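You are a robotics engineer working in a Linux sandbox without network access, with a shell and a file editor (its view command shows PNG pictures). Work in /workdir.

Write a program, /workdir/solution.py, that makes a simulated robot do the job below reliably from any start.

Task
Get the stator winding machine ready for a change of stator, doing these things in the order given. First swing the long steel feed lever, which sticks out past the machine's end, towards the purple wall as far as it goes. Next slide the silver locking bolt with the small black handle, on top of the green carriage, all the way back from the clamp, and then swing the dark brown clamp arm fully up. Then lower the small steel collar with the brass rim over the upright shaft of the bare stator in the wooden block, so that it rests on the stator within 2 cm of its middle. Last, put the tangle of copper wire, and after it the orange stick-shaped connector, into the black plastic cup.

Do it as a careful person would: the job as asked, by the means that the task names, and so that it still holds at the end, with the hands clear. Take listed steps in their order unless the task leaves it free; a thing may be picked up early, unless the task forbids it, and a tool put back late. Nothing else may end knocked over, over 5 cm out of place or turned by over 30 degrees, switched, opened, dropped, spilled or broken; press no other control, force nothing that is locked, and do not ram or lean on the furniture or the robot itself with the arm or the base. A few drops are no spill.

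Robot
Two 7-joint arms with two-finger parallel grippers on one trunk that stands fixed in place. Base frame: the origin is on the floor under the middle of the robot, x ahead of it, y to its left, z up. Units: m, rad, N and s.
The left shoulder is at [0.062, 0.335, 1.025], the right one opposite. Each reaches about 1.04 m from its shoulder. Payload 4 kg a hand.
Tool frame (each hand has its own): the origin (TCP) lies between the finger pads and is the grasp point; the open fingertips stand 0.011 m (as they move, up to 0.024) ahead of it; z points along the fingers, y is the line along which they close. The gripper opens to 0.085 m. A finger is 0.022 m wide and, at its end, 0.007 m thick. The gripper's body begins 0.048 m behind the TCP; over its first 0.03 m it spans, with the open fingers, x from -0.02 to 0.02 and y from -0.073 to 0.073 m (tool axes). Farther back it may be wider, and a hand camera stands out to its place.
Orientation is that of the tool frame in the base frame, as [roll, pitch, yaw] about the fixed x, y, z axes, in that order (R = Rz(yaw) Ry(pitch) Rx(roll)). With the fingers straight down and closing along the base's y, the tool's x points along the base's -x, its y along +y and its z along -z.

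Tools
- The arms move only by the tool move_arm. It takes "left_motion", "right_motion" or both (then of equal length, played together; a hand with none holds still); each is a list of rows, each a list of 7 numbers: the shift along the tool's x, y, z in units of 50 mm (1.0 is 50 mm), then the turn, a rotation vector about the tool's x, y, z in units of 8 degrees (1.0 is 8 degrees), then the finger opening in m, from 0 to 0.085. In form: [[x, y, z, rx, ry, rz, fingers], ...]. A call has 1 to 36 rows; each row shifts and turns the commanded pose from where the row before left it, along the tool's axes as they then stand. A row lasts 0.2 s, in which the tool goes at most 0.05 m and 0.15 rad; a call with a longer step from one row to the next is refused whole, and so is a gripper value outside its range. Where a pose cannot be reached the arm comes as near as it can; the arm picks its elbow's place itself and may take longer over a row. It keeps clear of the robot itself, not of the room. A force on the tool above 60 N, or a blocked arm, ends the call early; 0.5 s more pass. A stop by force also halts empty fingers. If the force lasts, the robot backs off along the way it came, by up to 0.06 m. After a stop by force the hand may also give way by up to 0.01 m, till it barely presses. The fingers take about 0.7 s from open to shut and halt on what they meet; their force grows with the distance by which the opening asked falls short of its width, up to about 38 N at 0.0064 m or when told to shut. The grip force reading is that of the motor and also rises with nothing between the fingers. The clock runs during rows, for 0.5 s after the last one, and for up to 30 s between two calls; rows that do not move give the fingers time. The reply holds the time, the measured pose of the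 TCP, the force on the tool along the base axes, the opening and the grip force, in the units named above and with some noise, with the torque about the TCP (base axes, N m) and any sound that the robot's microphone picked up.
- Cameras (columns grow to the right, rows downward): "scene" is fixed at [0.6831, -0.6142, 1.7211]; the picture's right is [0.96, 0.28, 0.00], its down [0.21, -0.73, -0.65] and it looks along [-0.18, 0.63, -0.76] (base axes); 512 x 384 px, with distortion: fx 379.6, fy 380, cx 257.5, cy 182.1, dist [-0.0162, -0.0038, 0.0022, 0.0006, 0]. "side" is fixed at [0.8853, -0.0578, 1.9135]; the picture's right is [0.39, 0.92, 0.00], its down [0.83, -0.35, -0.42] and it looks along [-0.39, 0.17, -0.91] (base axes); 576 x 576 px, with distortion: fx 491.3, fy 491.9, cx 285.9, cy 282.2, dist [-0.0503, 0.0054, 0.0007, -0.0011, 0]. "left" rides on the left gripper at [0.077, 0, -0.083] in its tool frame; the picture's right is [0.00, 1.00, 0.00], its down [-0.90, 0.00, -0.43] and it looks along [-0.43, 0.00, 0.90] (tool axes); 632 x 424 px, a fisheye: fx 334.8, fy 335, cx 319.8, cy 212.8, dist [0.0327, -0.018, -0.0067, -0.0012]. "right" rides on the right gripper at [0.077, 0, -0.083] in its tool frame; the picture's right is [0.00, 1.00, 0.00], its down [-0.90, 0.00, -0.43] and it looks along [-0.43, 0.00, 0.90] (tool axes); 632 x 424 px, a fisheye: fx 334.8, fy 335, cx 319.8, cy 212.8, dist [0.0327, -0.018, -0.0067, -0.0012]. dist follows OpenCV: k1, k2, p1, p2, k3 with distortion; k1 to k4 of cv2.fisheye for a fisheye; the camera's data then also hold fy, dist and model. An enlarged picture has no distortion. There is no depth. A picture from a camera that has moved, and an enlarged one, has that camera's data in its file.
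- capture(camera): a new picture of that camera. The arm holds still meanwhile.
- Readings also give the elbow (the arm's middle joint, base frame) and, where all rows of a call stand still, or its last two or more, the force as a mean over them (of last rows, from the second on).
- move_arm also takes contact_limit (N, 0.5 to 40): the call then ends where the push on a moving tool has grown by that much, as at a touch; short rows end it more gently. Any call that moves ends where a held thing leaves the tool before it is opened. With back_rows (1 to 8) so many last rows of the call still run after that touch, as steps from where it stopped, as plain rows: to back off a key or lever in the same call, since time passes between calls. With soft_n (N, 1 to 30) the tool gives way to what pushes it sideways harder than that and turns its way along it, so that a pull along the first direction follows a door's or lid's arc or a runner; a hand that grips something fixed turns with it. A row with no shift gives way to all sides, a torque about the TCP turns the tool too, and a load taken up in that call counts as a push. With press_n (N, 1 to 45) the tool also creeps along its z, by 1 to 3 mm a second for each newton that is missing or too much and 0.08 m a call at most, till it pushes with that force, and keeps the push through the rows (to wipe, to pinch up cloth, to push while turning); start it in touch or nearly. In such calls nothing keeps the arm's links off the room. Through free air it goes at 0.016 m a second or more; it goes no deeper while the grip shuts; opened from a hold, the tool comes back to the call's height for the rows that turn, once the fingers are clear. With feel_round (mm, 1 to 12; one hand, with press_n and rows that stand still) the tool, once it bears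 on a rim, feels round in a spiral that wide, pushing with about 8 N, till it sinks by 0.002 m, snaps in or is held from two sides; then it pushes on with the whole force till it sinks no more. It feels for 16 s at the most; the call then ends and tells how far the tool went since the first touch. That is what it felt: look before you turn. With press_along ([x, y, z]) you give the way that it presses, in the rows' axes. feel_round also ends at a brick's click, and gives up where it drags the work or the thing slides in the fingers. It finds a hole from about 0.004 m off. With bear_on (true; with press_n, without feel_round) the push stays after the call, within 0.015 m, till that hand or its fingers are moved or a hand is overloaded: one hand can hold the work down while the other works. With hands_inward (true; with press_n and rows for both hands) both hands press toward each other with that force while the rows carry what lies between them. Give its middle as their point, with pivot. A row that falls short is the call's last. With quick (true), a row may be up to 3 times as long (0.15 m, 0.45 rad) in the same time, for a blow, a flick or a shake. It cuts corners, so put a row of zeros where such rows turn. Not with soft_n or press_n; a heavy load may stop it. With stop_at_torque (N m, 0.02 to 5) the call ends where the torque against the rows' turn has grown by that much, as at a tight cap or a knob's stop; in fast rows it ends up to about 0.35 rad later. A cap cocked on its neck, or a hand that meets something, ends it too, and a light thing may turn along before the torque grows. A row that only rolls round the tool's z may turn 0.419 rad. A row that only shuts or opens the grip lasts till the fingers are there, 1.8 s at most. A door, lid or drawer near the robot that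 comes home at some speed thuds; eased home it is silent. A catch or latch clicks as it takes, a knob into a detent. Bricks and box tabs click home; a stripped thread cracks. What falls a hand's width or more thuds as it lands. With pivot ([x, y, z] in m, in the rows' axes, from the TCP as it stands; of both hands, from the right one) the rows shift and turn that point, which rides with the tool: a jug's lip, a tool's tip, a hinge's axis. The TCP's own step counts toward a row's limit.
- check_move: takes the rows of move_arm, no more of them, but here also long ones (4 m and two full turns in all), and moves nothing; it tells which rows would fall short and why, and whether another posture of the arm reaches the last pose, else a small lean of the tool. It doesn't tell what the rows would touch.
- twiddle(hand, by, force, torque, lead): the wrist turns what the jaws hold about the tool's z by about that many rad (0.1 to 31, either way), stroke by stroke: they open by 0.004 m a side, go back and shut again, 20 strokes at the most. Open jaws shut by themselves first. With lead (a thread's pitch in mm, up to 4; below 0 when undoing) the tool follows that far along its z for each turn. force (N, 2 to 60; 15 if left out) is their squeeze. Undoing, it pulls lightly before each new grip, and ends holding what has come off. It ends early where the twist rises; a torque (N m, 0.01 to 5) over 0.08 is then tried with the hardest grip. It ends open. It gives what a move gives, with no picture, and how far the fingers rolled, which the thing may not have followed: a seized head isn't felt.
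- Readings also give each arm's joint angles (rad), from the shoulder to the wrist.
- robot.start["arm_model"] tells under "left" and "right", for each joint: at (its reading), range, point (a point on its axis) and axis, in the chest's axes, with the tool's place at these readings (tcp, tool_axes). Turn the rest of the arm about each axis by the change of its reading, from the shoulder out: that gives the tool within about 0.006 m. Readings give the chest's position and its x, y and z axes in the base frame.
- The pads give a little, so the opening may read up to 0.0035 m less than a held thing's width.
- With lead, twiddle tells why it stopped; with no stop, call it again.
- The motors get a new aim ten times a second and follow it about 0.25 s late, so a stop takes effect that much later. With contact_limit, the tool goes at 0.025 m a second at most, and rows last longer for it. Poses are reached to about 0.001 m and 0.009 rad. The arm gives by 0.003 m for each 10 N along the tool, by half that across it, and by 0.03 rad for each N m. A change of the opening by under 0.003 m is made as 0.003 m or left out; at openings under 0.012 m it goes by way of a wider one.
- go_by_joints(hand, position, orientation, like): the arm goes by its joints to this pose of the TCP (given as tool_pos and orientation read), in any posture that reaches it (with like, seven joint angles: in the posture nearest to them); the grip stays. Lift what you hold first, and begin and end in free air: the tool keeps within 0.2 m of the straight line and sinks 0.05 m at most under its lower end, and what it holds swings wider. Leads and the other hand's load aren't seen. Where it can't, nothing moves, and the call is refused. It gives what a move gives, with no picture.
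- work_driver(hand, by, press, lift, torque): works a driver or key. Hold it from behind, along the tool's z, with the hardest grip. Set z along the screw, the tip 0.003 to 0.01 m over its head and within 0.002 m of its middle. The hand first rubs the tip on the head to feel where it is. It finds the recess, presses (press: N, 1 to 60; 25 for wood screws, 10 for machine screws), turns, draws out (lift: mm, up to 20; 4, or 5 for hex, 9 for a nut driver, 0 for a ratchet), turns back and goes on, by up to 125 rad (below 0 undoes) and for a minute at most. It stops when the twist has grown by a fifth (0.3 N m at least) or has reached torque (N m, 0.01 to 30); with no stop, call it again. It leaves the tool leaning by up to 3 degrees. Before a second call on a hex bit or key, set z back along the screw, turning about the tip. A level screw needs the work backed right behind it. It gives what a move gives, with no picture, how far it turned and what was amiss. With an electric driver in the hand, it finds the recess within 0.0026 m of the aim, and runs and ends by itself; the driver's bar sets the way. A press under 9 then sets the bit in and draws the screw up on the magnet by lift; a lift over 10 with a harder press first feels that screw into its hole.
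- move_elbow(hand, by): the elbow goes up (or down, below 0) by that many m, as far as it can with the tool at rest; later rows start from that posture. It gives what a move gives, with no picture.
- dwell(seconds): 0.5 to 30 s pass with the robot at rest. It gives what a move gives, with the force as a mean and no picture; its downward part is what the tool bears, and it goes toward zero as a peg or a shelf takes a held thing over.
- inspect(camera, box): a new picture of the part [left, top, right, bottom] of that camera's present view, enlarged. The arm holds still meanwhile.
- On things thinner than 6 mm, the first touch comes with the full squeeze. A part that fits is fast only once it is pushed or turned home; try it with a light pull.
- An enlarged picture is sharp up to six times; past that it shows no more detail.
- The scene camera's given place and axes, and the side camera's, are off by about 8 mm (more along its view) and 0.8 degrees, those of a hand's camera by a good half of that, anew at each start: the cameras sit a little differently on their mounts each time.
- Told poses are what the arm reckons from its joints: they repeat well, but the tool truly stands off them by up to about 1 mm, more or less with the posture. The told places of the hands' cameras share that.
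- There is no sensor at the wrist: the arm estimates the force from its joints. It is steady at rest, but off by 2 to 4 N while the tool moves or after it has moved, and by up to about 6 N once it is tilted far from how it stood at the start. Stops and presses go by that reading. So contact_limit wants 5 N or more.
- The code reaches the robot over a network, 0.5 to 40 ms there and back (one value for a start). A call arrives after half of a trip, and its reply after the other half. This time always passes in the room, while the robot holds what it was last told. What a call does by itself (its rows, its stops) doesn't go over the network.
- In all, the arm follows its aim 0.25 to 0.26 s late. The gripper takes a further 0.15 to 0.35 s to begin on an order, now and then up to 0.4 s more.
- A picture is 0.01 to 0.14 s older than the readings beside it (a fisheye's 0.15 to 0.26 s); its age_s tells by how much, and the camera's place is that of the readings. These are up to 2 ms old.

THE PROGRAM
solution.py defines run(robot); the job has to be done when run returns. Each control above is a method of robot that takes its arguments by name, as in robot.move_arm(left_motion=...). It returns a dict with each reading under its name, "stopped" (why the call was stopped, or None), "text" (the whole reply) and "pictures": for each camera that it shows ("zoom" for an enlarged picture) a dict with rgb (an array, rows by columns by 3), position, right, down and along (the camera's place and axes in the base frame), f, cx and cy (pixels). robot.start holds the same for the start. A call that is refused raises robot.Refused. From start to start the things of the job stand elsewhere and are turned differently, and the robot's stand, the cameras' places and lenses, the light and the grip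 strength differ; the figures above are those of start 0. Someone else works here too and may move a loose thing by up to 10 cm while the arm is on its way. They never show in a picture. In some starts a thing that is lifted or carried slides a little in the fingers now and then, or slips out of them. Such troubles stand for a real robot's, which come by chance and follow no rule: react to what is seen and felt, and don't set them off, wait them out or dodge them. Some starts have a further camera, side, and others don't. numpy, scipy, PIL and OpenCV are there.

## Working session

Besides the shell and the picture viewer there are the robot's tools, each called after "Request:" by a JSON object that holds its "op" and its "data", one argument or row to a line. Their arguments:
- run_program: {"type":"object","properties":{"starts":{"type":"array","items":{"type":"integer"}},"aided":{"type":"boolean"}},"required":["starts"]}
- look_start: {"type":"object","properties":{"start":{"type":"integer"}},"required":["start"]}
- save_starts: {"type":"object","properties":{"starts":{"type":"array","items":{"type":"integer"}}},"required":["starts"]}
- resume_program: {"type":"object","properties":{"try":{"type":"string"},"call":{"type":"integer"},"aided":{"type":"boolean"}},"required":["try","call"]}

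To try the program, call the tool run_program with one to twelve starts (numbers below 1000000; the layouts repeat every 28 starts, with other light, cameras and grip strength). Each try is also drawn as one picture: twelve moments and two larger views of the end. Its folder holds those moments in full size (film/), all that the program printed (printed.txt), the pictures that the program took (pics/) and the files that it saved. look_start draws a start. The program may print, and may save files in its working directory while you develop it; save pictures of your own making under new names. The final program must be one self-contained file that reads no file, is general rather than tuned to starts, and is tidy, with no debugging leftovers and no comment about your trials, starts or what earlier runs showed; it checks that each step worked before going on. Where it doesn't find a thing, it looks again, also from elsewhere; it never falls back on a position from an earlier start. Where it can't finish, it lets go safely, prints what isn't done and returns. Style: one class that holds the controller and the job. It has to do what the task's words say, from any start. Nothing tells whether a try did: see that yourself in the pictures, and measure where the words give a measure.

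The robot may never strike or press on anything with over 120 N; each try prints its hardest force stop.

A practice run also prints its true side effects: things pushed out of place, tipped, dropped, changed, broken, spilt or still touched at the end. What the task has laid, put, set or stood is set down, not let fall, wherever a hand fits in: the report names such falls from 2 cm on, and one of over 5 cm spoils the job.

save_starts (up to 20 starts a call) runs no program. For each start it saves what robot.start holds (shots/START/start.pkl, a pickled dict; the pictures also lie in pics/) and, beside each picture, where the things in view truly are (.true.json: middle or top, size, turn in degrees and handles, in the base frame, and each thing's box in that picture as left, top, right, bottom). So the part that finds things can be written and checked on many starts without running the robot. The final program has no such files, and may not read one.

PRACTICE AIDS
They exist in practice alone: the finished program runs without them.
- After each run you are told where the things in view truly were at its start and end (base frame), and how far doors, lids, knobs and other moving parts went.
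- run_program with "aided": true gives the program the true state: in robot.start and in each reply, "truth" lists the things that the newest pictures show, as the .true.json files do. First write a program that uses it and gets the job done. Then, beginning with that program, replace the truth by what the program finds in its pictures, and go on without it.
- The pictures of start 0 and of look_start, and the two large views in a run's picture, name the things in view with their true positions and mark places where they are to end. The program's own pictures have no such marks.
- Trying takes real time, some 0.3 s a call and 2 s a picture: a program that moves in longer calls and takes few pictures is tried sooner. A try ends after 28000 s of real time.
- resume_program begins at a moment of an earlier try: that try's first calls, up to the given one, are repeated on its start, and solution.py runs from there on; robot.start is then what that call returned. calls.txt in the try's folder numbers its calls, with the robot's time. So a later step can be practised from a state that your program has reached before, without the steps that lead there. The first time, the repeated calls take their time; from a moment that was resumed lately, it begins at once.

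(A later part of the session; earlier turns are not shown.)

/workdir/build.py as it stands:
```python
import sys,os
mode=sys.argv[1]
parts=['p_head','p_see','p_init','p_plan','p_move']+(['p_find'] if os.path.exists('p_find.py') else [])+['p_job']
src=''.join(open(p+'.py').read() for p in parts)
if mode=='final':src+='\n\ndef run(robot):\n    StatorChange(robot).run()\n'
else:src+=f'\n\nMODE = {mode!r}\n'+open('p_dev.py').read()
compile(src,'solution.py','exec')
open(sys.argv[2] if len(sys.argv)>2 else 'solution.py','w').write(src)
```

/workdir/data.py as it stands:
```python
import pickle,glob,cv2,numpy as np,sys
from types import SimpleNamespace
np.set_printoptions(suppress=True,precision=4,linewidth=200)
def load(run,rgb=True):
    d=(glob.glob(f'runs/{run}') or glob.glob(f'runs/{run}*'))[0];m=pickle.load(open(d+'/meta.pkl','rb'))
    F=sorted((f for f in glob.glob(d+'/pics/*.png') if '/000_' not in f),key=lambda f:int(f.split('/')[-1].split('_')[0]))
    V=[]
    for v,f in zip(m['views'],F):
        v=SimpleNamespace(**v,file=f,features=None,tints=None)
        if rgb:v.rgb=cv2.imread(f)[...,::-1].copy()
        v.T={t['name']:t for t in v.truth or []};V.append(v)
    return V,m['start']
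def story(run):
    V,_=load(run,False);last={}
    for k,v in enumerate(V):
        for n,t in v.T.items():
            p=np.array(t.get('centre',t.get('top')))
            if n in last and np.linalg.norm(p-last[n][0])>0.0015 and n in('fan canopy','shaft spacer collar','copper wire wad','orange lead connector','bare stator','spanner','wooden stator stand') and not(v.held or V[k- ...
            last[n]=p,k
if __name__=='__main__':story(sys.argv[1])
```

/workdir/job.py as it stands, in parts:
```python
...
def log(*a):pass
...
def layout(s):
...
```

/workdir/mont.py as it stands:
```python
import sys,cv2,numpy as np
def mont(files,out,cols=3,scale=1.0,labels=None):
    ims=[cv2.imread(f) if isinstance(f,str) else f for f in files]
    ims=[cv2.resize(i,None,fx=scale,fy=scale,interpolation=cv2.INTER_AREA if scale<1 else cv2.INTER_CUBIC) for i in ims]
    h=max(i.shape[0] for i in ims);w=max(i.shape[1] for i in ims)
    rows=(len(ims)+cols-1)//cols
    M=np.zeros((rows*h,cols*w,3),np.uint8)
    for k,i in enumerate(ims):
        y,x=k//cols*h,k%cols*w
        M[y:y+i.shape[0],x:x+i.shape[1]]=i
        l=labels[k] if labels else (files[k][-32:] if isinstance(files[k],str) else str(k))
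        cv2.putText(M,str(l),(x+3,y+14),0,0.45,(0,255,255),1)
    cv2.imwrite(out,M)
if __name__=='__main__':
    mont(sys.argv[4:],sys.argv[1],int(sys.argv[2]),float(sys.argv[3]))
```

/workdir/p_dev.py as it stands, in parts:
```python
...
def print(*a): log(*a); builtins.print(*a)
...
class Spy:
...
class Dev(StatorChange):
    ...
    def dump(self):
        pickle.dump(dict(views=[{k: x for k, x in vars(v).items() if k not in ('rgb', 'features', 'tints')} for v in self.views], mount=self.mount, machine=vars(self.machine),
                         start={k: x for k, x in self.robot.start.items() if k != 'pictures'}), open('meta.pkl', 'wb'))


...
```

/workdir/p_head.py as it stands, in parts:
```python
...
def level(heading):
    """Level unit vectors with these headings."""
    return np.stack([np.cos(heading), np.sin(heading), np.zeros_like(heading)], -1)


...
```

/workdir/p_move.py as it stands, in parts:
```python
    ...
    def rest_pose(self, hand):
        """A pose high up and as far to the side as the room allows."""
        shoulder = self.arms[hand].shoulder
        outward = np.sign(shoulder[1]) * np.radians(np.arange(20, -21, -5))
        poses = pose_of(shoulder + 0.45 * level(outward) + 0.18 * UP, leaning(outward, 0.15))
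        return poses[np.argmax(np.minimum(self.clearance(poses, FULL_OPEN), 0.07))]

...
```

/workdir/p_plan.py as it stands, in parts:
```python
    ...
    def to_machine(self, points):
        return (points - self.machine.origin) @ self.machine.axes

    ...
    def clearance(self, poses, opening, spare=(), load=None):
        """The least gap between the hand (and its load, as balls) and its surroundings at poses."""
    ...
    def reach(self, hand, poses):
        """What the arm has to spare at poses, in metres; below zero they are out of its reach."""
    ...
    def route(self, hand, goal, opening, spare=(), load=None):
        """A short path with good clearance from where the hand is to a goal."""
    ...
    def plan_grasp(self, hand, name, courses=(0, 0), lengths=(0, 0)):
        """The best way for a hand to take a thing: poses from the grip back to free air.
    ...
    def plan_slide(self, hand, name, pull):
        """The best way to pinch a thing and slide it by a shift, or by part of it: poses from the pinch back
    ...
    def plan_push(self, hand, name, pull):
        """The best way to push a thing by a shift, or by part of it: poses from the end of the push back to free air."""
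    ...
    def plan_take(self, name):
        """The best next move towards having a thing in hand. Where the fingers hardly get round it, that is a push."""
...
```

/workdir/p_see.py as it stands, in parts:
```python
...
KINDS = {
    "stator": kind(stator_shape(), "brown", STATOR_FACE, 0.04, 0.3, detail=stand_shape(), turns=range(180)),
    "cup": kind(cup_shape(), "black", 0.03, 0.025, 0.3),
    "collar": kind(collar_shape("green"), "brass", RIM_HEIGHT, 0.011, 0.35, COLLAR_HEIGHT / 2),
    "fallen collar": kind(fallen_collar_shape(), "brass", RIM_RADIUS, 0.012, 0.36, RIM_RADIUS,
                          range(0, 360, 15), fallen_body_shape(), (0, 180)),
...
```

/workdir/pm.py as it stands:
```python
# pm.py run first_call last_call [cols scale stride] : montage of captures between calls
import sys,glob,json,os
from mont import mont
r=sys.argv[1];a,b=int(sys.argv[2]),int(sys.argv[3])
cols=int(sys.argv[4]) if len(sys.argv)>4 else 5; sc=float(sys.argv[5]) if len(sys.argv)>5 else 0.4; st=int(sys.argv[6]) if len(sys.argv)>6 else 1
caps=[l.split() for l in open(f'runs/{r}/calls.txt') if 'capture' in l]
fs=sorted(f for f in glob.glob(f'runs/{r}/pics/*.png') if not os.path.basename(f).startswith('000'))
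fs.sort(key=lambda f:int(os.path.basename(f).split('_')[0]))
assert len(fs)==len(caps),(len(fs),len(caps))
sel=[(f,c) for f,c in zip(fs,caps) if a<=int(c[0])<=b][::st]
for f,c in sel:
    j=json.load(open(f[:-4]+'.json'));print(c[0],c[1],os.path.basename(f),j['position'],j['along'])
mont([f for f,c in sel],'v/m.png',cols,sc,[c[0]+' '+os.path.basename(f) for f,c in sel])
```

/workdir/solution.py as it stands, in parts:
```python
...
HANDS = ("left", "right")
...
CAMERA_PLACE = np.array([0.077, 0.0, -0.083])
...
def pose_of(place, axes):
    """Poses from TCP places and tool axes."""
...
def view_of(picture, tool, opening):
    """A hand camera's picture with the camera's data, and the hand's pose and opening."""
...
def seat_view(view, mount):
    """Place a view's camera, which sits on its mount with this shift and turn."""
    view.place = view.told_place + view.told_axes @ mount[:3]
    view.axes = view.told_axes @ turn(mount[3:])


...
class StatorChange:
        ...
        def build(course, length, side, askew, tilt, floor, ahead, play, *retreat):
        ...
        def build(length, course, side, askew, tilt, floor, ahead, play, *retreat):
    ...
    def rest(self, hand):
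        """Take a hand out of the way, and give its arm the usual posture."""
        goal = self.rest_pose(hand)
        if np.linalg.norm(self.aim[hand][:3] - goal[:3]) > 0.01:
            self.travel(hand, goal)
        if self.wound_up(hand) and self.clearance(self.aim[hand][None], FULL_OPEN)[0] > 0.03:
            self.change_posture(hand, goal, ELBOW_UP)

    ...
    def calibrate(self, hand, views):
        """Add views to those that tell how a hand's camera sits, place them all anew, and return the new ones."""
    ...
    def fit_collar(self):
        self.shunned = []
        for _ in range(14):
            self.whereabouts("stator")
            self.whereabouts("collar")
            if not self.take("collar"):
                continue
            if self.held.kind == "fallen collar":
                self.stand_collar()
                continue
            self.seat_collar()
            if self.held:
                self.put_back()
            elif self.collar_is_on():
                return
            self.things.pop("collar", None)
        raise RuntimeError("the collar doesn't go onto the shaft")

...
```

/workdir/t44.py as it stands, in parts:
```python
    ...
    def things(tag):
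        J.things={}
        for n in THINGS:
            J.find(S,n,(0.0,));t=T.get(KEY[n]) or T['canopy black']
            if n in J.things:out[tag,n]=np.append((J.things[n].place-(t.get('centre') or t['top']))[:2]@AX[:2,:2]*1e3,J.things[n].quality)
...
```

View /workdir/v/m.png

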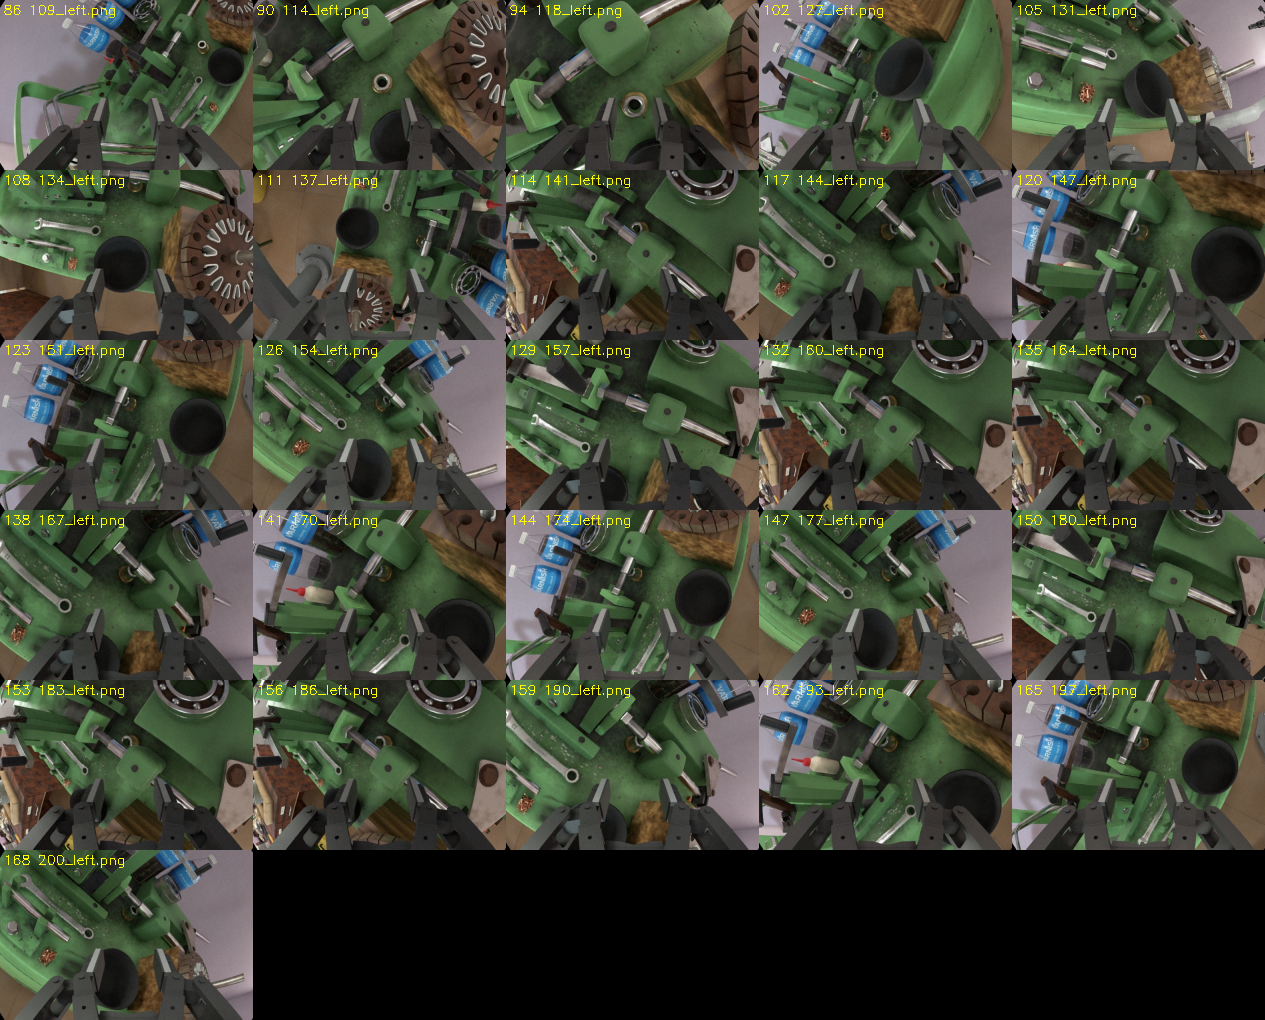

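```bash
cd /workdir && grep -l "holding  False" runs/0*/log.txt | tr '\n' ' '; echo; for f in $(grep -l "holding  False" runs/0*/log.txt); do echo "== $f"; grep -B7 -m2 "holding  False" $f | grep -v "snap\|fit_\|^--" | sed 's/ q\[[^]]*\]//' | cut -c1-170; done | head -150
```

```text
runs/026_start11/log.txt runs/026_start13/log.txt runs/026_start14/log.txt runs/026_start16/log.txt runs/027_start24/log.txt runs/029_start43/log.txt runs/029_start44/log.txt runs/037_start61/log.txt runs/037_start70/log.txt runs/045_start89/log.txt runs/046_start17/log.txt 
== runs/026_start11/log.txt
* confirm collar True  TRUE [0.665, 0.099, 0.865] yaw-45.0 tilt0 err[ 1.4 -2.3  0. ] 
* watch collar True   
  [95] t223 l n2 [0.6587, 0.0992, 0.8924] F[1.0, 0.8, 0.2] o0.0364 g0.1   
  [96] t224 l n3 [0.6598, 0.0987, 0.8938] F[0.9, 0.8, 0.2] o0.0232 g32.4   
  [97] t225 l n7 [0.66, 0.099, 0.9328] F[1.3, 1.1, -3.9] o0.0 g23.1 stopped in row 5 (left hand): the held thing left the tool; the commanded p  
  [99] t228 l n3 [0.66, 0.0991, 0.9329] F[1.3, 1.5, -2.9] o0.05 g0.0   
* holding  False   
== runs/026_start13/log.txt
* confirm collar True  TRUE [0.675, 0.076, 0.865] yaw44.0 tilt0 err[-0.8  4.   0. ] 
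* watch collar True   
  [95] t221 l n2 [0.6731, 0.0865, 0.8837] F[0.2, 0.7, 0.6] o0.0355 g0.0   
  [96] t223 l n3 [0.6731, 0.0865, 0.884] F[0.1, 0.3, 1.7] o0.0245 g33.8   
  [97] t225 l n8 [0.6728, 0.0851, 0.9624] F[0.6, -0.8, -1.8] o0.0 g27.1 stopped in row 8 (left hand): the held thing left the tool; the commanded p  
  [99] t227 l n3 [0.6728, 0.0851, 0.9622] F[0.7, -1.1, -1.7] o0.05 g0.0   
* holding  False   
== runs/026_start14/log.txt
* confirm collar True  TRUE [0.648, 0.101, 0.865] yaw-31.0 tilt0 err[-1.2  1.8  0. ] 
* watch collar True   
  [117] t268 l n2 [0.6446, 0.1088, 0.8839] F[0.9, -1.5, 3.1] o0.0361 g0.1   
  [118] t270 l n3 [0.6446, 0.109, 0.884] F[0.6, -0.9, 3.3] o0.0249 g31.0   
  [119] t272 l n8 [0.6443, 0.1097, 0.9646] F[1.5, -1.6, 1.0] o0.0 g24.3 stopped in row 8 (left hand): the held thing left the tool; the commanded p  
  [121] t275 l n3 [0.6443, 0.1098, 0.9646] F[1.5, -1.3, 0.9] o0.0495 g0.0   
* holding  False   
== runs/026_start16/log.txt
  [389] t820 r n3 [0.5249, 0.2325, 0.9238] F[-3.9, -0.2, 2.5] o0.0508 g0.1   
  [392] t826 r n21 [0.6564, 0.0885, 1.0628] F[-1.1, 0.4, 0.6] o0.0508 g0.0   
* find cup True <[0.6613 0.1866 0.85  ] h0 q0.39> TRUE [0.662, 0.189, 0.87] yaw-45.0 tilt0 err[ -0.7  -2.4 -20. ] 
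  [395] t828 l n17 [0.5359, 0.3998, 1.1354] F[-2.4, 1.4, 2.3] o0.0 g32.7 stopped in row 6 (left hand): the held thing left the tool; the commanded p thud 
  [397] t831 l n3 [0.536, 0.4002, 1.1354] F[-3.1, 0.6, 1.5] o0.05 g0.1   
* holding  False   
== runs/027_start24/log.txt
* confirm collar True  TRUE [0.683, 0.088, 0.865] yaw57.0 tilt0 err[ 1.1 -1.3  0. ] 
* watch collar True   
  [959] t1201 l n2 [0.6821, 0.0869, 0.8834] F[1.0, -1.4, 1.6] o0.0345 g0.0   
  [960] t1202 l n3 [0.6821, 0.0869, 0.8836] F[1.0, -1.2, 1.9] o0.0231 g37.9   
  [961] t1204 l n8 [0.6819, 0.0872, 0.9353] F[1.3, -1.3, 1.7] o0.0 g30.8 stopped in row 7 (left hand): the held thing left the tool; the commanded p  
  [963] t1207 l n3 [0.6819, 0.0871, 0.9351] F[0.6, -1.2, 1.2] o0.0504 g0.1   
* holding  False   
== runs/029_start43/log.txt
* confirm collar True  TRUE [0.694, 0.199, 0.865] yaw-45.0 tilt0 err[0.2 0.4 0. ] 
* watch collar True   
  [95] t218 l n2 [0.6886, 0.2017, 0.891] F[0.3, -0.6, 0.1] o0.0364 g0.0   
  [96] t219 l n3 [0.6885, 0.2017, 0.8911] F[0.5, -0.7, 0.7] o0.0232 g31.4   
  [97] t220 l n8 [0.6857, 0.2028, 0.9218] F[-0.6, -0.5, -1.4] o0.0 g23.2 stopped in row 5 (left hand): the held thing left the tool; the commanded p  
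  [99] t223 l n3 [0.6856, 0.2028, 0.9218] F[-0.5, -0.6, -1.4] o0.0496 g0.1   
* holding  False   
== runs/029_start44/log.txt
* confirm connector True  TRUE [0.609, -0.097, 0.856] yaw-45.0 tilt90 err[3.1 3.2 0.5] 
* watch connector True   
  [340] t568 l n2 [0.6043, -0.1003, 0.8783] F[-1.0, -0.3, 0.1] o0.0284 g0.1   
  [341] t569 l n3 [0.6042, -0.1005, 0.8784] F[-0.6, -1.2, 1.3] o0.0133 g20.6   
  [342] t571 l n6 [0.5911, -0.1076, 0.9616] F[-1.2, -0.2, -0.3] o0.0 g17.1 stopped in row 6 (left hand): the held thing left the tool; the commanded p  
  [343] dwell thud
  [344] t574 l n3 [0.5911, -0.1075, 0.9615] F[-1.1, -0.2, -0.3] o0.0503 g0.0   
* holding  False   
== runs/037_start61/log.txt
* confirm collar True  TRUE [0.763, 0.127, 0.865] yaw-45.0 tilt0 err[-1.2 -0.6  0. ] 
* watch collar True   
  [113] t268 l n2 [0.7559, 0.1282, 0.8903] F[0.4, 1.5, 0.8] o0.0364 g0.1   
  [114] t270 l n3 [0.7559, 0.1283, 0.8905] F[1.4, 1.6, 2.0] o0.0231 g39.6   
* grasp collar None   
  [115] t272 l n9 [0.7458, 0.1328, 0.9756] F[1.3, 0.7, -1.7] o0.0 g29.4 stopped in row 9 (left hand): the held thing left the tool; the commanded p  
  [117] t275 l n3 [0.7458, 0.1329, 0.9757] F[2.0, 1.5, -0.8] o0.0503 g0.0   
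* holding  False   
== runs/037_start70/log.txt
* confirm connector True  TRUE [0.538, -0.096, 0.856] yaw-45.0 tilt90 err[5.2 3.4 0.5] 
* watch connector True   
  [157] t347 r n2 [0.5273, -0.1075, 0.878] F[1.6, 0.3, 1.5] o0.0289 g0.0   
  [158] t348 r n3 [0.5273, -0.1075, 0.8781] F[1.5, 0.3, 1.8] o0.0133 g38.7   
* grasp connector None   
  [159] t350 r n7 [0.5275, -0.1074, 0.9267] F[3.5, 0.3, 1.8] o0.0 g31.6 stopped in row 5 (right hand): the held thing left the tool; the commanded   
  [161] t352 r n3 [0.5274, -0.1074, 0.9266] F[3.2, 0.3, 1.8] o0.0498 g0.1   
* holding  False   
== runs/045_start89/log.txt
* confirm collar True  TRUE [0.763, 0.127, 0.865] yaw-45.0 tilt0 err[-0.5  0.4  0. ] 
* watch collar True   
  [95] t225 l n2 [0.7564, 0.1294, 0.8923] F[2.8, -2.1, 2.8] o0.036 g0.2   
  [96] t227 l n3 [0.7566, 0.1299, 0.8928] F[2.8, -1.8, 1.6] o0.0232 g28.6   
* grasp collar None   
  [97] t228 l n7 [0.7501, 0.1328, 0.949] F[2.0, -2.1, 0.5] o0.0 g23.8 stopped in row 6 (left hand): the held thing left the tool; the commanded p  
  [99] t231 l n3 [0.7502, 0.1327, 0.9486] F[2.4, -2.8, 0.5] o0.0497 g0.0   
* holding  False   
== runs/046_start17/log.txt
* watch connector True   
  [320] t1145 l n2 [0.6015, -0.1753, 0.8692] F[-2.4, -0.7, 4.9] o0.0258 g0.0   
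  [321] t1147 l n3 [0.601, -0.1767, 0.8699] F[-2.2, -0.9, 5.3] o0.0133 g26.9   
* grasp connector None   
  [322] t1149 l n9 [0.5246, -0.1827, 0.8954] F[-0.2, 0.2, 0.7] o0.0 g20.3 stopped in row 9 (left hand): the held thing left the tool; the commanded p  
  [324] t1152 l n3 [0.525, -0.1837, 0.8952] F[1.2, -1.5, 0.2] o0.05 g0.0   
* holding  False   
```

```bash
cd /workdir && cat > t55.py <<'E'
from job import *
import time
np.set_printoptions(suppress=True,precision=3,linewidth=200)
for s,name,p,kind,h in [(97,'collar',(0.751,0.042),'collar',0),(96,'collar',(0.637,0.147),'fallen collar',0),(93,'connector',(0.671,-0.069),'connector',np.radians(45))]:
    J=layout(s%28);print(s,J.machine.origin,J.to_machine(np.array([*p,0.86])),{n:J.to_machine(t.place) for n,t in J.things.items()})
J=layout(93%28)
J.aim['left']=np.array([0.517,-0.072,0.919,1.13,-0.087,0.795]);J.grip['left']=0.036
g=J.rest_pose('left');print(g,J.reach('left',np.array([J.aim['left'],g])),J.clearance(np.array([J.aim['left'],g]),0.036),J.route('left',g,0.036))
E
python3 t55.py; python3 pm.py 048_start96 190 420 6 0.33 2 >/dev/null
```

```text
97 [ 0.682 -0.117  0.85 ] [0.161 0.064 0.01 ] {'stator': array([0.007, 0.205, 0.   ]), 'cup': array([0.156, 0.23 , 0.   ]), 'collar': array([0.132, 0.141, 0.015]), 'wire': array([0.257, 0.255, 0.005]), 'connector': array([-0.088,  0.066,  0.006])}
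96 [ 0.647 -0.081  0.85 ] [0.154 0.168 0.01 ] {'stator': array([0.008, 0.204, 0.   ]), 'cup': array([0.158, 0.23 , 0.   ]), 'collar': array([0.183, 0.165, 0.015]), 'wire': array([0.243, 0.248, 0.005]), 'connector': array([-0.088,  0.066,  0.006])}
93 [ 0.718 -0.081  0.85 ] [-0.025  0.042  0.01 ] {'stator': array([0.007, 0.205, 0.   ]), 'cup': array([0.158, 0.23 , 0.   ]), 'collar': array([0.182, 0.165, 0.015]), 'wire': array([0.257, 0.255, 0.005]), 'connector': array([-0.088,  0.066,  0.006])}
[0.487 0.481 1.205 0.141 0.051 0.349] [0.011 0.051] [0.036 0.257] None
```

View /workdir/v/m.png

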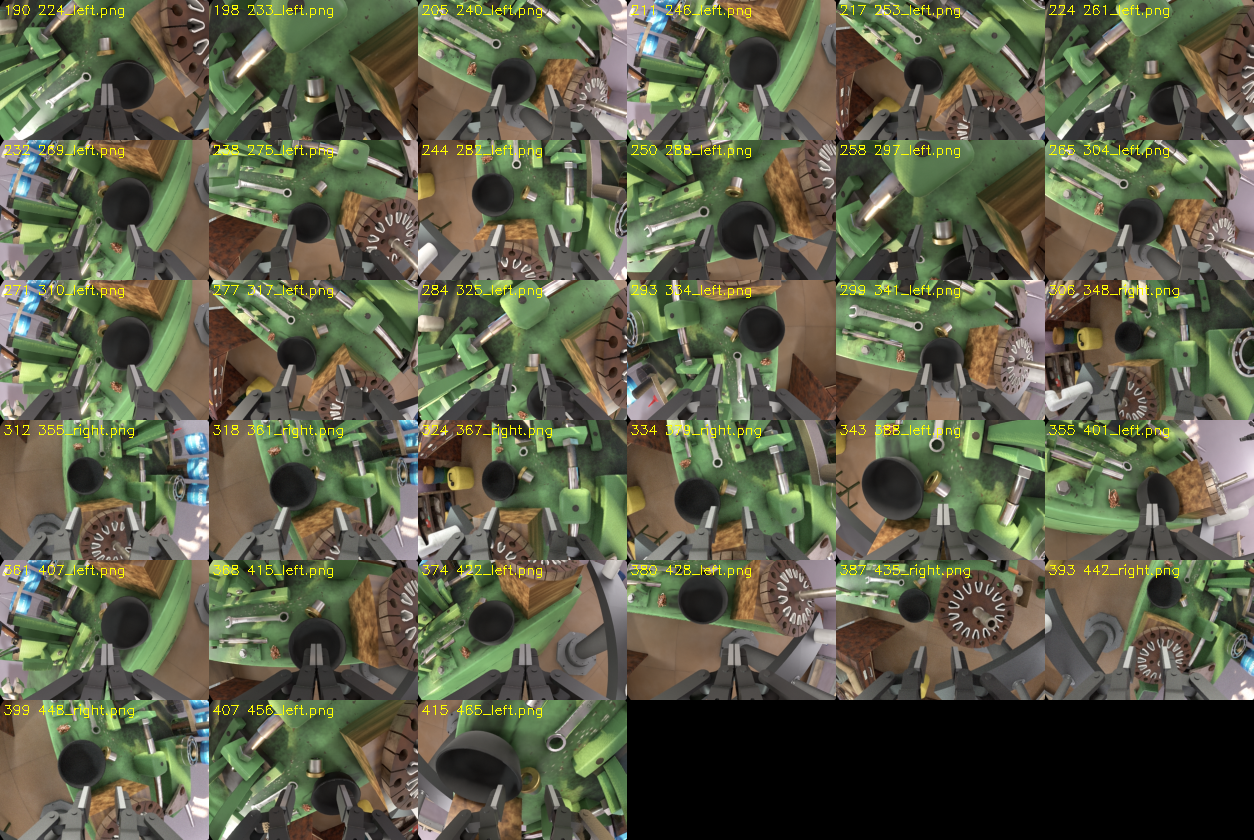

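Request:
{"op": "save_starts", "data": {
  "starts": [93,96,97]
}}

```text
shots/93: start.pkl, pics/000_scene.true.json, pics/000_right.true.json, pics/000_left.true.json, pics/000_side.true.json
shots/96: start.pkl, pics/000_scene.true.json, pics/000_right.true.json, pics/000_left.true.json, pics/000_side.true.json
shots/97: start.pkl, pics/000_scene.true.json, pics/000_right.true.json, pics/000_left.true.json, pics/000_side.true.json
```

```bash
cd /workdir && cat > res2.py <<'E'
# res2.py run 'statements' -> resume build for a run without meta.pkl (machine from shots, mounts from its pictures)
import sys,pickle,json,glob
from job import *
r=sys.argv[1];s=int(r.split('start')[1]);J=layout(s);cache=f'runs/{r}/mounts.pkl'
def pics(r):
    out=[]
    for f in sorted(glob.glob(f'runs/{r}/pics/*.json'),key=lambda f:int(os.path.basename(f).split('_')[0])):
        h=f[:-5].split('_')[-1]
        if h not in HANDS:continue
        j=json.load(open(f));j['rgb']=cv2.imread(f[:-5]+'.png')[...,::-1].copy()
        A=Rotation.from_matrix(np.array([j['right'],j['down'],j['along']]).T@np.array([[0,1,0],[-0.903,0,-0.43],[-0.43,0,0.903]])).as_matrix()
        v=view_of(j,pose_of(np.array(j['position'])-A@CAMERA_PLACE,A),0.05);v.hand=h;v.file=f;seat_view(v,np.zeros(6));out.append(v)
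        if len(out)>=22:break
    return out
if not os.path.exists(cache):
    J.mount={};J.albums={h:([],[]) for h in HANDS};V=pics(r)
    for h in HANDS:J.calibrate(h,[v for v in V if v.hand==h])
    pickle.dump(J.mount,open(cache,'wb'))
mount=pickle.load(open(cache,'rb'))
R=dict(machine={k:np.asarray(x).tolist() for k,x in vars(J.machine).items()},mount={h:x.tolist() for h,x in mount.items()},
       things={n:(t.place.tolist(),float(t.heading)) for n,t in J.things.items()},start={k:J.state[k] for k in('arm_model','chest position')})
print(R['mount'],R['things'])
os.system('python3 build.py dev')
open('solution.py','a').write(f'''

R = {R!r}
def run(robot):
    S = robot.start
    spy = Spy(robot); spy.start = dict(S, **R['start'])
    job = Dev(spy)
    job.machine = SimpleNamespace(**{{k: np.array(x) for k, x in R['machine'].items()}})
    job.mount = {{h: np.array(x) for h, x in R['mount'].items()}}
    job.things = {{n: SimpleNamespace(kind=n, place=np.array(p), heading=h) for n, (p, h) in R['things'].items()}}
    job.first_seen = {{n: t.place for n, t in job.things.items()}}
    job.grip = {{h: S[h + '_opening'] for h in HANDS}}
    t = time.process_time(); builtins.print('origin', job.machine.origin)
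    try:
        {sys.argv[2]}
    except Exception:
        print(traceback.format_exc())
    for hand in HANDS: job.rest(hand)
    log('cpu', time.process_time() - t)
    job.dump()
''')
E
echo ok
```

```text
ok
```

```bash
cd /workdir && python3 res2.py 048_start96 "job.forget('collar'); job.lost_at['collar'] = np.array([0.64, 0.14, 0.86]); job.fit_collar()" && sed -i "s/for _ in range(14):/for _ in range(3):/" solution.py
```

```text
{'left': [-0.0006055136963276474, -0.00023818607720335375, -7.661740867995003e-05, -0.0018665972399522003, -0.006245552737470005, -0.0018816912131920025], 'right': [0.0030827325396578396, -0.0028456853147254377, 0.0002748666194071923, -0.0015226445672562772, 0.00022978028364292123, -0.007396957605088955]} {'stator': ([0.508, 0.069, 0.85], 0.7853981633974483), 'cup': ([0.596, 0.193, 0.85], -0.7853981633974483), 'collar': ([0.66, 0.165, 0.865], -0.7853981633974483), 'wire': ([0.643, 0.266, 0.8554999999999999], 2.670353755551324), 'connector': ([0.538, -0.097, 0.8564999999999999], 0.7853981633974483)}
```

Request:
{"op": "resume_program", "data": {
  "try": "048_start96",
  "call": 170,
  "aided": true
}}

```text
start 96: the program ran to its end; ended at 622 s after 130 calls; force stops 0; side effects: none; picture: runs/050_start96/film.png
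truly, at the start (base frame, m): feed lever middle [0.529, -0.107, 0.932], turned to 56.0 degrees (shut 0.0, open 56.0); clamp locking bolt middle [0.806, 0.23, 1.04], slid to 0.055 (shut 0.0, open 0.055); shaft clamp middle [0.843, 0.278, 1.025], turned to -0.0 degrees (shut 0.0, open 115.0); shaft spacer collar middle [0.66, 0.165, 0.865], turned -45.0 degrees; bare stator middle [0.508, 0.069, 0.981], turned -45.0 degrees; copper wire wad middle [0.643, 0.266, 0.855], turned 153.0 degrees; canopy black top [0.596, 0.193, 0.854], turned -45.0 degrees; orange lead connector middle [0.538, -0.097, 0.856], turned -45.0 degrees; wooden stator stand middle [0.508, 0.069, 0.9], turned 45.0 degrees; fan canopy middle [0.596, 0.193, 0.87], turned -45.0 degrees
truly, at the end (base frame, m): feed lever middle [0.603, -0.193, 0.932], turned to -0.0 degrees (shut 0.0, open 56.0); clamp locking bolt middle [0.717, 0.142, 1.04], slid to 0.0 (shut 0.0, open 0.055); shaft clamp middle [0.758, 0.193, 1.045], turned to 115.0 degrees (shut 0.0, open 115.0); shaft spacer collar middle [0.507, 0.069, 0.993], turned 18.0 degrees; bare stator middle [0.508, 0.069, 0.981], turned -45.0 degrees; copper wire wad middle [0.643, 0.266, 0.855], turned 153.0 degrees; canopy black top [0.59, 0.19, 0.854], turned -43.0 degrees; orange lead connector middle [0.538, -0.097, 0.856], turned -45.0 degrees
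truly, parts that move: feed lever turns from 0 (shut) to 56 (open) degrees: 56 at the start, -0 to 56 on the way, -0 at the end; clamp locking bolt slides from 0 (shut) to 55 (open) mm: 55 at the start, -0 to 55 on the way, 0 at the end; shaft clamp turns from 0 (shut) to 115 (open) degrees: -0 at the start, -0 to 115 on the way, 115 at the end; stator slide slides from 0 (shut) to 70 (open) mm: 70 at the start, -0 to 70 on the way, -0 at the end; winding flyer turns from 0 (shut) to 360 (open) degrees: 0 at the start, 0 to 0 on the way, 0 at the end
origin [ 0.647 -0.081  0.85 ]
```

```bash
cd /workdir && grep -v "snap\|fit_thing" runs/050_start96/log.txt | sed 's/ q\[[^]]*\]//' | cut -c1-190 | head -90; awk '$1>185 && $1<300' runs/048_start96/calls.txt | awk '{printf "%s:%.1f:%s ", $1,$2,substr($4,1,1)}'; python3 pm.py 048_start96 190 205 3 0.66; python3 pm.py 048_start96 250 260 3 0.66;python3 mont.py v/m.png 2 1 runs/048_start96/pics/{229,233,297,325}_left.png
```

```text
  [1] t376 l n4 [0.5906, 0.2532, 0.9593] F[3.7, -0.1, -0.6] o0.0 g28.8   
  [4] t381 l n16 [0.6108, 0.3381, 0.9633] F[6.1, -0.1, -0.9] o0.0 g28.6   
  [7] t385 l n11 [0.6208, 0.1668, 1.0166] F[2.1, 1.5, -0.7] o0.0 g28.4   
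  [10] t391 l n22 [0.6149, 0.1191, 1.0832] F[0.8, 0.0, 0.3] o0.0 g29.3   
* find collar True <f[0.6414 0.1466 0.867 ] h285 q1.07> TRUE [0.644, 0.135, 0.864] yaw39.0 tilt101 err[-2.6 11.6  3. ] 
  [13] t397 l n9 [0.6221, 0.1173, 1.0204] F[1.8, 1.5, -0.8] o0.0 g28.8   
  [16] t401 l n12 [0.6141, 0.1299, 1.0215] F[2.0, -0.6, -0.1] o0.0 g28.4   
  [19] t405 l n9 [0.5928, 0.2007, 0.951] F[1.5, -0.3, -0.2] o0.0 g28.4   
* find collar True <f[0.6413 0.1465 0.867 ] h285 q1.36> TRUE [0.644, 0.135, 0.864] yaw39.0 tilt101 err[-2.7 11.5  3. ] 
* plan_take collar <left [0.646, 0.128, 0.876, 0.017, -0.099, -1.404] o0.047 gap2.3 c11.2 lift [0. 0. 0.]>   
  [22] t414 l n3 [0.5929, 0.2002, 0.9513] F[3.8, -0.5, -1.4] o0.0512 g0.1   
  [23] t416 l n8 [0.6435, 0.141, 0.9601] F[2.2, 0.0, -1.3] o0.0512 g0.0   
* confirm collar True  TRUE [0.644, 0.135, 0.864] yaw39.0 tilt101 err[-1.7 12.3  3. ] 
* watch collar True   
  [26] t418 l n3 [0.6441, 0.1405, 0.9601] F[1.1, 0.6, -0.5] o0.0472 g0.1   
  [27] t421 l n2 [0.6472, 0.1289, 0.9063] F[0.9, -0.8, 0.2] o0.0472 g0.0   
* confirm collar False  TRUE [0.644, 0.135, 0.864] yaw39.0 tilt101 
* watch collar False   
  [30] t424 l n6 [0.6445, 0.1424, 0.9599] F[2.6, -0.2, -2.5] o0.0472 g0.1   
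* take collar False   
  [31] t426 l n6 [0.6204, 0.1725, 1.0156] F[0.9, 0.8, -2.4] o0.0472 g0.0   
  [34] t431 l n14 [0.5911, 0.259, 0.9605] F[2.5, -1.7, -0.2] o0.0472 g0.1   
  [37] t436 l n16 [0.6058, 0.2869, 0.9234] F[4.5, -1.1, -1.0] o0.0472 g0.1   
  [40] t442 l n27 [0.6166, 0.1276, 1.0848] F[1.0, -2.2, -1.2] o0.0472 g0.1   
* find collar True <f[0.6418 0.1464 0.867 ] h285 q1.18> TRUE [0.644, 0.135, 0.864] yaw39.0 tilt101 err[-2.2 11.4  3. ] 
  [43] t450 l n13 [0.6227, 0.117, 1.0201] F[0.9, 0.4, -0.5] o0.0472 g0.1   
  [46] t455 l n14 [0.6148, 0.1291, 1.021] F[1.1, -0.6, -1.4] o0.0472 g0.1   
  [49] t459 l n14 [0.6083, 0.2117, 0.9503] F[2.9, -0.3, 0.1] o0.0472 g0.0   
* find collar True <f[0.6417 0.1465 0.867 ] h285 q1.44> TRUE [0.644, 0.135, 0.864] yaw39.0 tilt101 err[-2.3 11.5  3. ] 
* plan_take collar <left [0.647, 0.128, 0.876, 0.017, -0.099, -1.401] o0.047 gap2.0 c17.8 lift [0. 0. 0.]>   
  [52] t475 l n3 [0.6085, 0.2117, 0.9506] F[3.0, -0.2, 0.1] o0.0512 g0.1   
  [53] t477 l n6 [0.6437, 0.1416, 0.9601] F[0.7, 0.0, -1.1] o0.0512 g0.0   
* confirm collar True  TRUE [0.644, 0.135, 0.864] yaw39.0 tilt101 err[-2.5 12.5  3. ] 
* watch collar True   
  [56] t480 l n3 [0.6435, 0.1416, 0.9604] F[0.6, 0.1, -0.9] o0.0472 g0.0   
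  [57] t483 l n2 [0.6466, 0.1293, 0.906] F[-0.2, 1.3, -1.2] o0.0472 g0.1   
* confirm collar True  TRUE [0.644, 0.135, 0.864] yaw39.0 tilt101 err[-2.3 12.5  3. ] 
* watch collar True   
  [60] t486 l n2 [0.6471, 0.1292, 0.8764] F[0.7, -0.1, -0.1] o0.0472 g0.1   
  [61] t488 l n3 [0.647, 0.1291, 0.8768] F[1.1, -0.6, -0.1] o0.0228 g35.8   
* grasp collar None   
  [62] t490 l n6 [0.6425, 0.1418, 0.961] F[1.1, -0.3, -2.2] o0.0228 g35.8   
* holding  True   
* take collar True   
  [64] t494 l n13 [0.6621, 0.1694, 0.9683] F[5.3, -0.5, -0.5] o0.0228 g35.6   
  [65] t498 l n4 [0.6613, 0.1693, 0.8967] F[5.2, -0.1, 0.6] o0.0228 g35.6 stopped in row 4 (left hand): the force on the tool changed by as much as w  
  [66] t500 l n3 [0.6612, 0.1693, 0.8969] F[5.6, -1.4, 2.1] o0.034 g0.0   
  [67] t501 l n4 [0.6608, 0.1696, 0.9684] F[5.1, -0.8, -2.4] o0.034 g0.1   
* put_back  None   
  [68] t504 l n11 [0.6594, 0.3654, 0.968] F[5.3, -0.5, -0.8] o0.034 g0.0   
  [71] t509 l n15 [0.5848, 0.2112, 0.9945] F[3.0, -0.9, -0.9] o0.034 g0.1   
  [74] t512 l n7 [0.5918, 0.272, 0.9596] F[3.4, 0.8, 0.1] o0.034 g0.2   
  [77] t518 l n24 [0.6319, 0.1455, 1.0836] F[2.3, 1.0, -1.4] o0.034 g0.1   
* find collar True <c[0.6495 0.166  0.865 ] h0 q1.74> TRUE [0.649, 0.165, 0.865] yaw-16.0 tilt0 err[0.5 1.  0. ] 
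  [80] t524 l n16 [0.6216, 0.1374, 0.9695] F[2.1, -0.3, 0.1] o0.0344 g0.1   
  [83] t529 l n17 [0.5986, 0.2194, 0.9486] F[2.2, -1.4, -1.4] o0.034 g0.1   
  [86] t533 l n10 [0.6462, 0.2895, 0.9623] F[4.3, 0.2, -2.2] o0.034 g0.0   
* find collar True <c[0.6494 0.1662 0.865 ] h0 q1.94> TRUE [0.649, 0.165, 0.865] yaw-16.0 tilt0 err[0.4 1.2 0. ] 
* plan_take collar <left [0.646, 0.168, 0.889, 0.392, -0.197, -0.466] o0.036 gap0.6 c14.8 lift [0. 0. 0.]>   
  [89] t558 l n3 [0.6462, 0.2893, 0.9624] F[4.3, 0.2, -2.3] o0.04 g0.1   
  [90] t562 l n12 [0.6508, 0.168, 0.9734] F[2.0, 0.7, -1.0] o0.04 g0.0   
* confirm collar True  TRUE [0.649, 0.165, 0.865] yaw-16.0 tilt0 err[0.4 1.6 0. ] 
* watch collar True   
  [93] t564 l n3 [0.6508, 0.1681, 0.9733] F[2.0, 0.6, -1.1] o0.036 g0.1   
  [94] t567 l n2 [0.6508, 0.1659, 0.9178] F[2.7, 0.5, 2.0] o0.036 g0.1   
* confirm collar True  TRUE [0.649, 0.165, 0.865] yaw-16.0 tilt0 err[0.6 1.  0. ] 
* watch collar True   
  [97] t570 l n2 [0.6455, 0.1672, 0.8887] F[2.2, 0.1, -0.7] o0.036 g0.1   
  [98] t572 l n3 [0.6462, 0.1681, 0.8889] F[1.6, -1.2, -0.8] o0.0244 g36.1   
* grasp collar None   
  [99] t574 l n7 [0.6505, 0.1694, 0.9735] F[2.6, -1.1, -3.3] o0.0244 g35.6   
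* holding  True   
* take collar True   
  [101] t580 l n17 [0.472, 0.037, 1.1119] F[0.3, 0.1, -0.6] o0.0244 g35.6   
  [104] t582 l n6 [0.4657, 0.0926, 1.1134] F[0.7, -2.0, -1.8] o0.0244 g35.8   
* fit_rings  [0.5081 0.0696 1.0552] 0.6623   
* fit_rings  [0.4771 0.0377 1.0895] 0.3826   
* fit_rings  [0.4709 0.093  1.0908] 0.4022   
* sight_shaft  [0.503  0.0688 1.0929 0.4319 0.0524 0.1065]   
* holding  True   
  [108] t586 l n2 [0.5032, 0.0684, 1.1126] F[1.4, -0.7, -1.7] o0.0244 g35.9   
  [109] t588 l n2 [0.5039, 0.0691, 1.0987] F[2.1, 0.4, -1.4] o0.0244 g35.5   
  [110] t590 l n8 [0.5026, 0.0684, 1.0929] F[0.4, -1.3, 0.4] o0.0244 g35.5 stopped in row 6 (left hand): the force on the tool changed by as much as w  
  [111] t591 l n1 [0.5029, 0.0688, 1.0975] F[2.3, -1.7, -0.6] o0.0244 g36.6   
  [112] t592 l n2 [0.503, 0.069, 1.0978] F[2.2, -1.6, -0.8] o0.0244 g36.1   
  [113] t593 l n7 [0.5036, 0.0684, 1.0929] F[0.7, -0.5, -0.7] o0.0244 g35.3 stopped in row 6 (left hand): the force on the tool changed by as much as w  
  [114] t594 l n1 [0.5039, 0.0685, 1.0976] F[0.8, -0.5, -0.1] o0.0244 g35.5   
  [115] t595 l n2 [0.5032, 0.0693, 1.0984] F[0.3, 0.3, -1.6] o0.0244 g35.8   
  [116] t597 l n8 [0.5031, 0.0691, 1.093] F[1.9, -0.2, 0.3] o0.0244 g36.3 stopped in row 5 (left hand): the force on the tool changed by as much as w  
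  [117] t597 l n1 [0.5031, 0.0694, 1.0979] F[2.7, -0.8, -0.6] o0.0244 g35.7   
186:400.4:d 187:400.4:c 188:402.6:m 189:403.6:d 190:403.6:c 191:411.1:m 192:412.0:m 193:413.1:d 194:413.1:c 195:414.3:m 196:417.1:m 197:418.1:d 198:418.2:c 199:420.0:m 200:422.2:m 201:423.2:d 202:423.3:c 203:425.2:m 204:426.3:d 205:426.3:c 206:428.9:m 207:429.9:d 208:429.9:c 209:433.7:m 210:434.7:d 211:434.8:c 212:439.3:m 213:440.3:d 214:440.4:c 215:443.7:m 216:444.8:d 217:444.8:c 218:447.8:m 219:448.8:d 220:448.8:c 221:460.0:m 222:466.8:m 223:467.8:d 224:467.9:c 225:469.5:m 226:472.3:m 227:473.3:d 228:473.4:c 229:475.0:m 230:477.8:m 231:478.8:d 232:478.8:c 233:483.0:m 234:484.0:d 235:484.1:c 236:486.4:m 237:487.5:d 238:487.5:c 239:490.0:m 240:491.0:d 241:491.1:c 242:495.5:m 243:496.5:d 244:496.6:c 245:499.5:m 246:500.5:d 247:500.6:c 248:502.9:m 249:504.0:d 250:504.0:c 251:515.0:m 252:516.8:m 253:517.8:d 254:517.8:c 255:519.5:m 256:522.2:m 257:523.3:d 258:523.3:c 259:525.0:m 260:527.0:m 261:528.0:d 262:528.1:c 263:530.5:m 264:531.5:d 265:531.5:c 266:534.1:m 267:535.1:d 268:535.2:c 269:538.9:m 270:540.0:d 271:540.0:c 272:544.9:m 273:545.9:d 274:545.9:c 275:549.3:m 276:550.4:d 277:550.4:c 278:553.4:m 279:554.4:d 280:554.4:c 281:586.0:m 282:593.5:m 283:594.5:d 284:594.6:c 285:596.1:m 286:598.9:m 287:599.9:d 288:600.0:c 289:603.2:m 290:605.8:m 291:609.8:m 292:610.9:d 293:610.9:c 294:615.1:m 295:616.2:d 296:616.2:c 297:618.6:m 298:619.6:d 299:619.7:c 190 403.6 224_left.png [0.6187, 0.1095, 1.062] [0.0829, 0.3333, -0.9392]
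194 413.1 228_left.png [0.6548, 0.0746, 1.051] [-0.0533, 0.3352, -0.9407]
198 418.2 233_left.png [0.6561, 0.0638, 0.9968] [-0.0528, 0.335, -0.9407]
202 423.3 237_left.png [0.655, 0.0961, 1.1058] [-0.1845, 0.3028, -0.935]
205 426.3 240_left.png [0.6528, 0.2449, 1.0923] [-0.2005, -0.3391, -0.9191]
250 504.0 288_left.png [0.6211, 0.189, 1.0616] [0.0336, -0.0678, -0.9971]
254 517.8 292_left.png [0.6537, 0.0747, 1.0508] [-0.0533, 0.3303, -0.9424]
258 523.3 297_left.png [0.6558, 0.0619, 0.9969] [-0.0448, 0.3259, -0.9444][ WARN:0@0.013] global loadsave.cpp:275 findDecoder imread_('runs/048_start96/pics/229_left.png'): can't open/read file: check file path/integrity
Traceback (most recent call last):
  File "/workdir/mont.py", line 15, in <module>
    mont(sys.argv[4:],sys.argv[1],int(sys.argv[2]),float(sys.argv[3]))
    ~~~~^^^^^^^^^^^^^^^^^^^^^^^^^^^^^^^^^^^^^^^^^^^^^^^^^^^^^^^^^^^^^^
  File "/workdir/mont.py", line 4, in mont
    ims=[cv2.resize(i,None,fx=scale,fy=scale,interpolation=cv2.INTER_AREA if scale<1 else cv2.INTER_CUBIC) for i in ims]
         ~~~~~~~~~~^^^^^^^^^^^^^^^^^^^^^^^^^^^^^^^^^^^^^^^^^^^^^^^^^^^^^^^^^^^^^^^^^^^^^^^^^^^^^^^^^^^^^^^
cv2.error: OpenCV(4.12.0) /io/opencv/modules/imgproc/src/resize.cpp:4208: error: (-215:Assertion failed) !ssize.empty() in function 'resize'
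```

```bash
cd /workdir && grep "fit_thing" runs/050_start96/log.txt | cut -c1-100; grep -h "fit_thing.*<f" runs/04[0-4]*/log.txt | cut -c1-100; cat > t56.py <<'E'
from job import *
import time,sys
np.set_printoptions(suppress=True,precision=3,linewidth=200)
def show(p):
    if not p:return None
    return f"{p.act} {p.hand} c{p.cost*1e3:.1f} gap{p.gap*1e3:.1f} o{p.opening:.3f} pull{p.pull@J.machine.axes} at{J.to_machine(p.way[0,:3])} lean{p.way[0,3:]}"
for s,name,p,kind,h in [(97,'collar',(0.751,0.042),'collar',0),(93,'connector',(0.671,-0.069),'connector',np.radians(45))]:
    J=layout(s);J.things[name]=SimpleNamespace(kind=kind,place=np.array([*p,0.85+KINDS[kind].middle]),heading=h)
    t=time.time();print(s,J.to_machine(J.things[name].place),show(J.plan_take(name)),time.time()-t)
    for hand in HANDS:
        print(' grasp',show(J.plan_grasp(hand,name)))
        for a in range(0,360,45):
            pull=0.05*level(np.radians(a+45.))
            print('  ',a,show(J.plan_slide(hand,name,pull)),'|',show(J.plan_push(hand,name,pull)))
E
OMP_NUM_THREADS=1 python3 t56.py
```

```text
* fit_thing fallen collar <f[0.6423 0.1473 0.867 ] h282 q1.14>   
* fit_thing fallen collar <f[0.6441 0.1433 0.867 ] h103 q0.63>   
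* fit_thing fallen collar <f[0.6415 0.1475 0.867 ] h285 q1.12>   
* fit_thing fallen collar <f[0.6417 0.1475 0.867 ] h283 q0.83>   
* fit_thing collar <c[0.6494 0.1666 0.865 ] h0 q2.07>   
* fit_thing collar <c[0.6496 0.166  0.865 ] h0 q2.01>   
* fit_thing fallen collar <f[0.8184 0.0969 0.864 ] h356 q1.12>   
* fit_thing fallen collar <f[0.8209 0.0988 0.864 ] h-7 q1.16>   
* fit_thing fallen collar <f[0.7421 0.0842 0.864 ] h326 q1.57>   
* fit_thing fallen collar <f[0.7498 0.0971 0.864 ] h327 q1.43>   
* fit_thing fallen collar <f[0.7276 0.1132 0.864 ] h150 q0.68>   
* fit_thing fallen collar <f[0.6171 0.0631 0.867 ] h27 q1.58>   
* fit_thing fallen collar <f[0.6189 0.0613 0.867 ] h27 q1.47>   
* fit_thing fallen collar <f[0.6182 0.061  0.867 ] h30 q1.72>   
* fit_thing fallen collar <f[0.6171 0.0633 0.867 ] h30 q1.65>   
* fit_thing fallen collar <f[0.676  0.1215 0.867 ] h291 q1.15>   
97 [0.161 0.063 0.015] None 44.64388966560364
 grasp None
   0 None | None
   45 None | None
   90 None | None
   135 None | push left c38.7 gap-0.7 o0.053 pull[-0.011  0.011  0.   ] at[0.175 0.061 0.042] lean[ 0.727 -0.712 -1.97 ]
   180 None | push left c43.7 gap0.1 o0.048 pull[-0.015  0.     0.   ] at[0.174 0.058 0.039] lean[ 0.632 -0.546 -2.237]
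   225 None | push left c24.6 gap7.0 o0.058 pull[-0.011 -0.011  0.   ] at[0.177 0.056 0.041] lean[ 0.59  -0.48  -2.138]
   270 None | push left c12.8 gap7.0 o0.062 pull[-0.    -0.016  0.   ] at[0.172 0.053 0.042] lean[ 0.535 -0.582 -2.004]
   315 None | None
 grasp None
   0 None | None
   45 None | None
   90 None | None
   135 None | push right c45.8 gap0.6 o0.056 pull[-0.011  0.011  0.   ] at[0.177 0.061 0.043] lean[ 0.853 -0.495  1.27 ]
   180 None | push right c34.2 gap5.7 o0.051 pull[-0.015  0.     0.   ] at[0.174 0.058 0.04 ] lean[ 0.802 -0.391  1.079]
   225 None | push right c24.0 gap5.7 o0.059 pull[-0.011 -0.011  0.   ] at[0.176 0.061 0.043] lean[ 0.808 -0.38   1.189]
   270 None | push right c13.1 gap6.6 o0.070 pull[-0.    -0.018  0.   ] at[0.18  0.053 0.045] lean[ 0.769 -0.415  1.249]
   315 None | None
93 [-0.025  0.042  0.006] None 40.90483379364014
 grasp None
   0 None | push left c13.7 gap6.5 o0.000 pull[ 0.03 -0.    0.  ] at[-0.054  0.049  0.021] lean[1.224 0.231 0.4  ]
   45 None | None
   90 None | None
   135 None | None
   180 None | None
   225 None | push left c35.5 gap-0.6 o0.068 pull[-0.011 -0.011  0.   ] at[-0.018  0.067  0.047] lean[ 0.865  0.756 -0.534]
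   270 None | push left c35.2 gap5.5 o0.080 pull[-0.    -0.015  0.   ] at[-0.009  0.056  0.049] lean[ 0.857  0.549 -0.623]
   315 None | push left c23.1 gap6.9 o0.000 pull[ 0.011 -0.011  0.   ] at[-0.052  0.065  0.02 ] lean[1.15  0.469 0.493]
 grasp None
   0 None | push right c12.0 gap5.2 o0.000 pull[ 0.028 -0.     0.   ] at[-0.056  0.05   0.022] lean[0.707 0.695 2.248]
   45 None | None
   90 None | None
   135 None | None
   180 None | None
   225 None | push right c36.9 gap-0.4 o0.069 pull[-0.011 -0.011  0.   ] at[-0.017  0.066  0.047] lean[ 0.847  0.771 -0.556]
   270 None | push right c36.7 gap5.4 o0.080 pull[-0.    -0.015  0.   ] at[-0.01   0.056  0.049] lean[ 0.862  0.553 -0.626]
   315 None | push right c24.2 gap7.0 o0.075 pull[ 0.011 -0.011  0.   ] at[-0.027  0.079  0.046] lean[ 0.567  0.718 -0.259]
```

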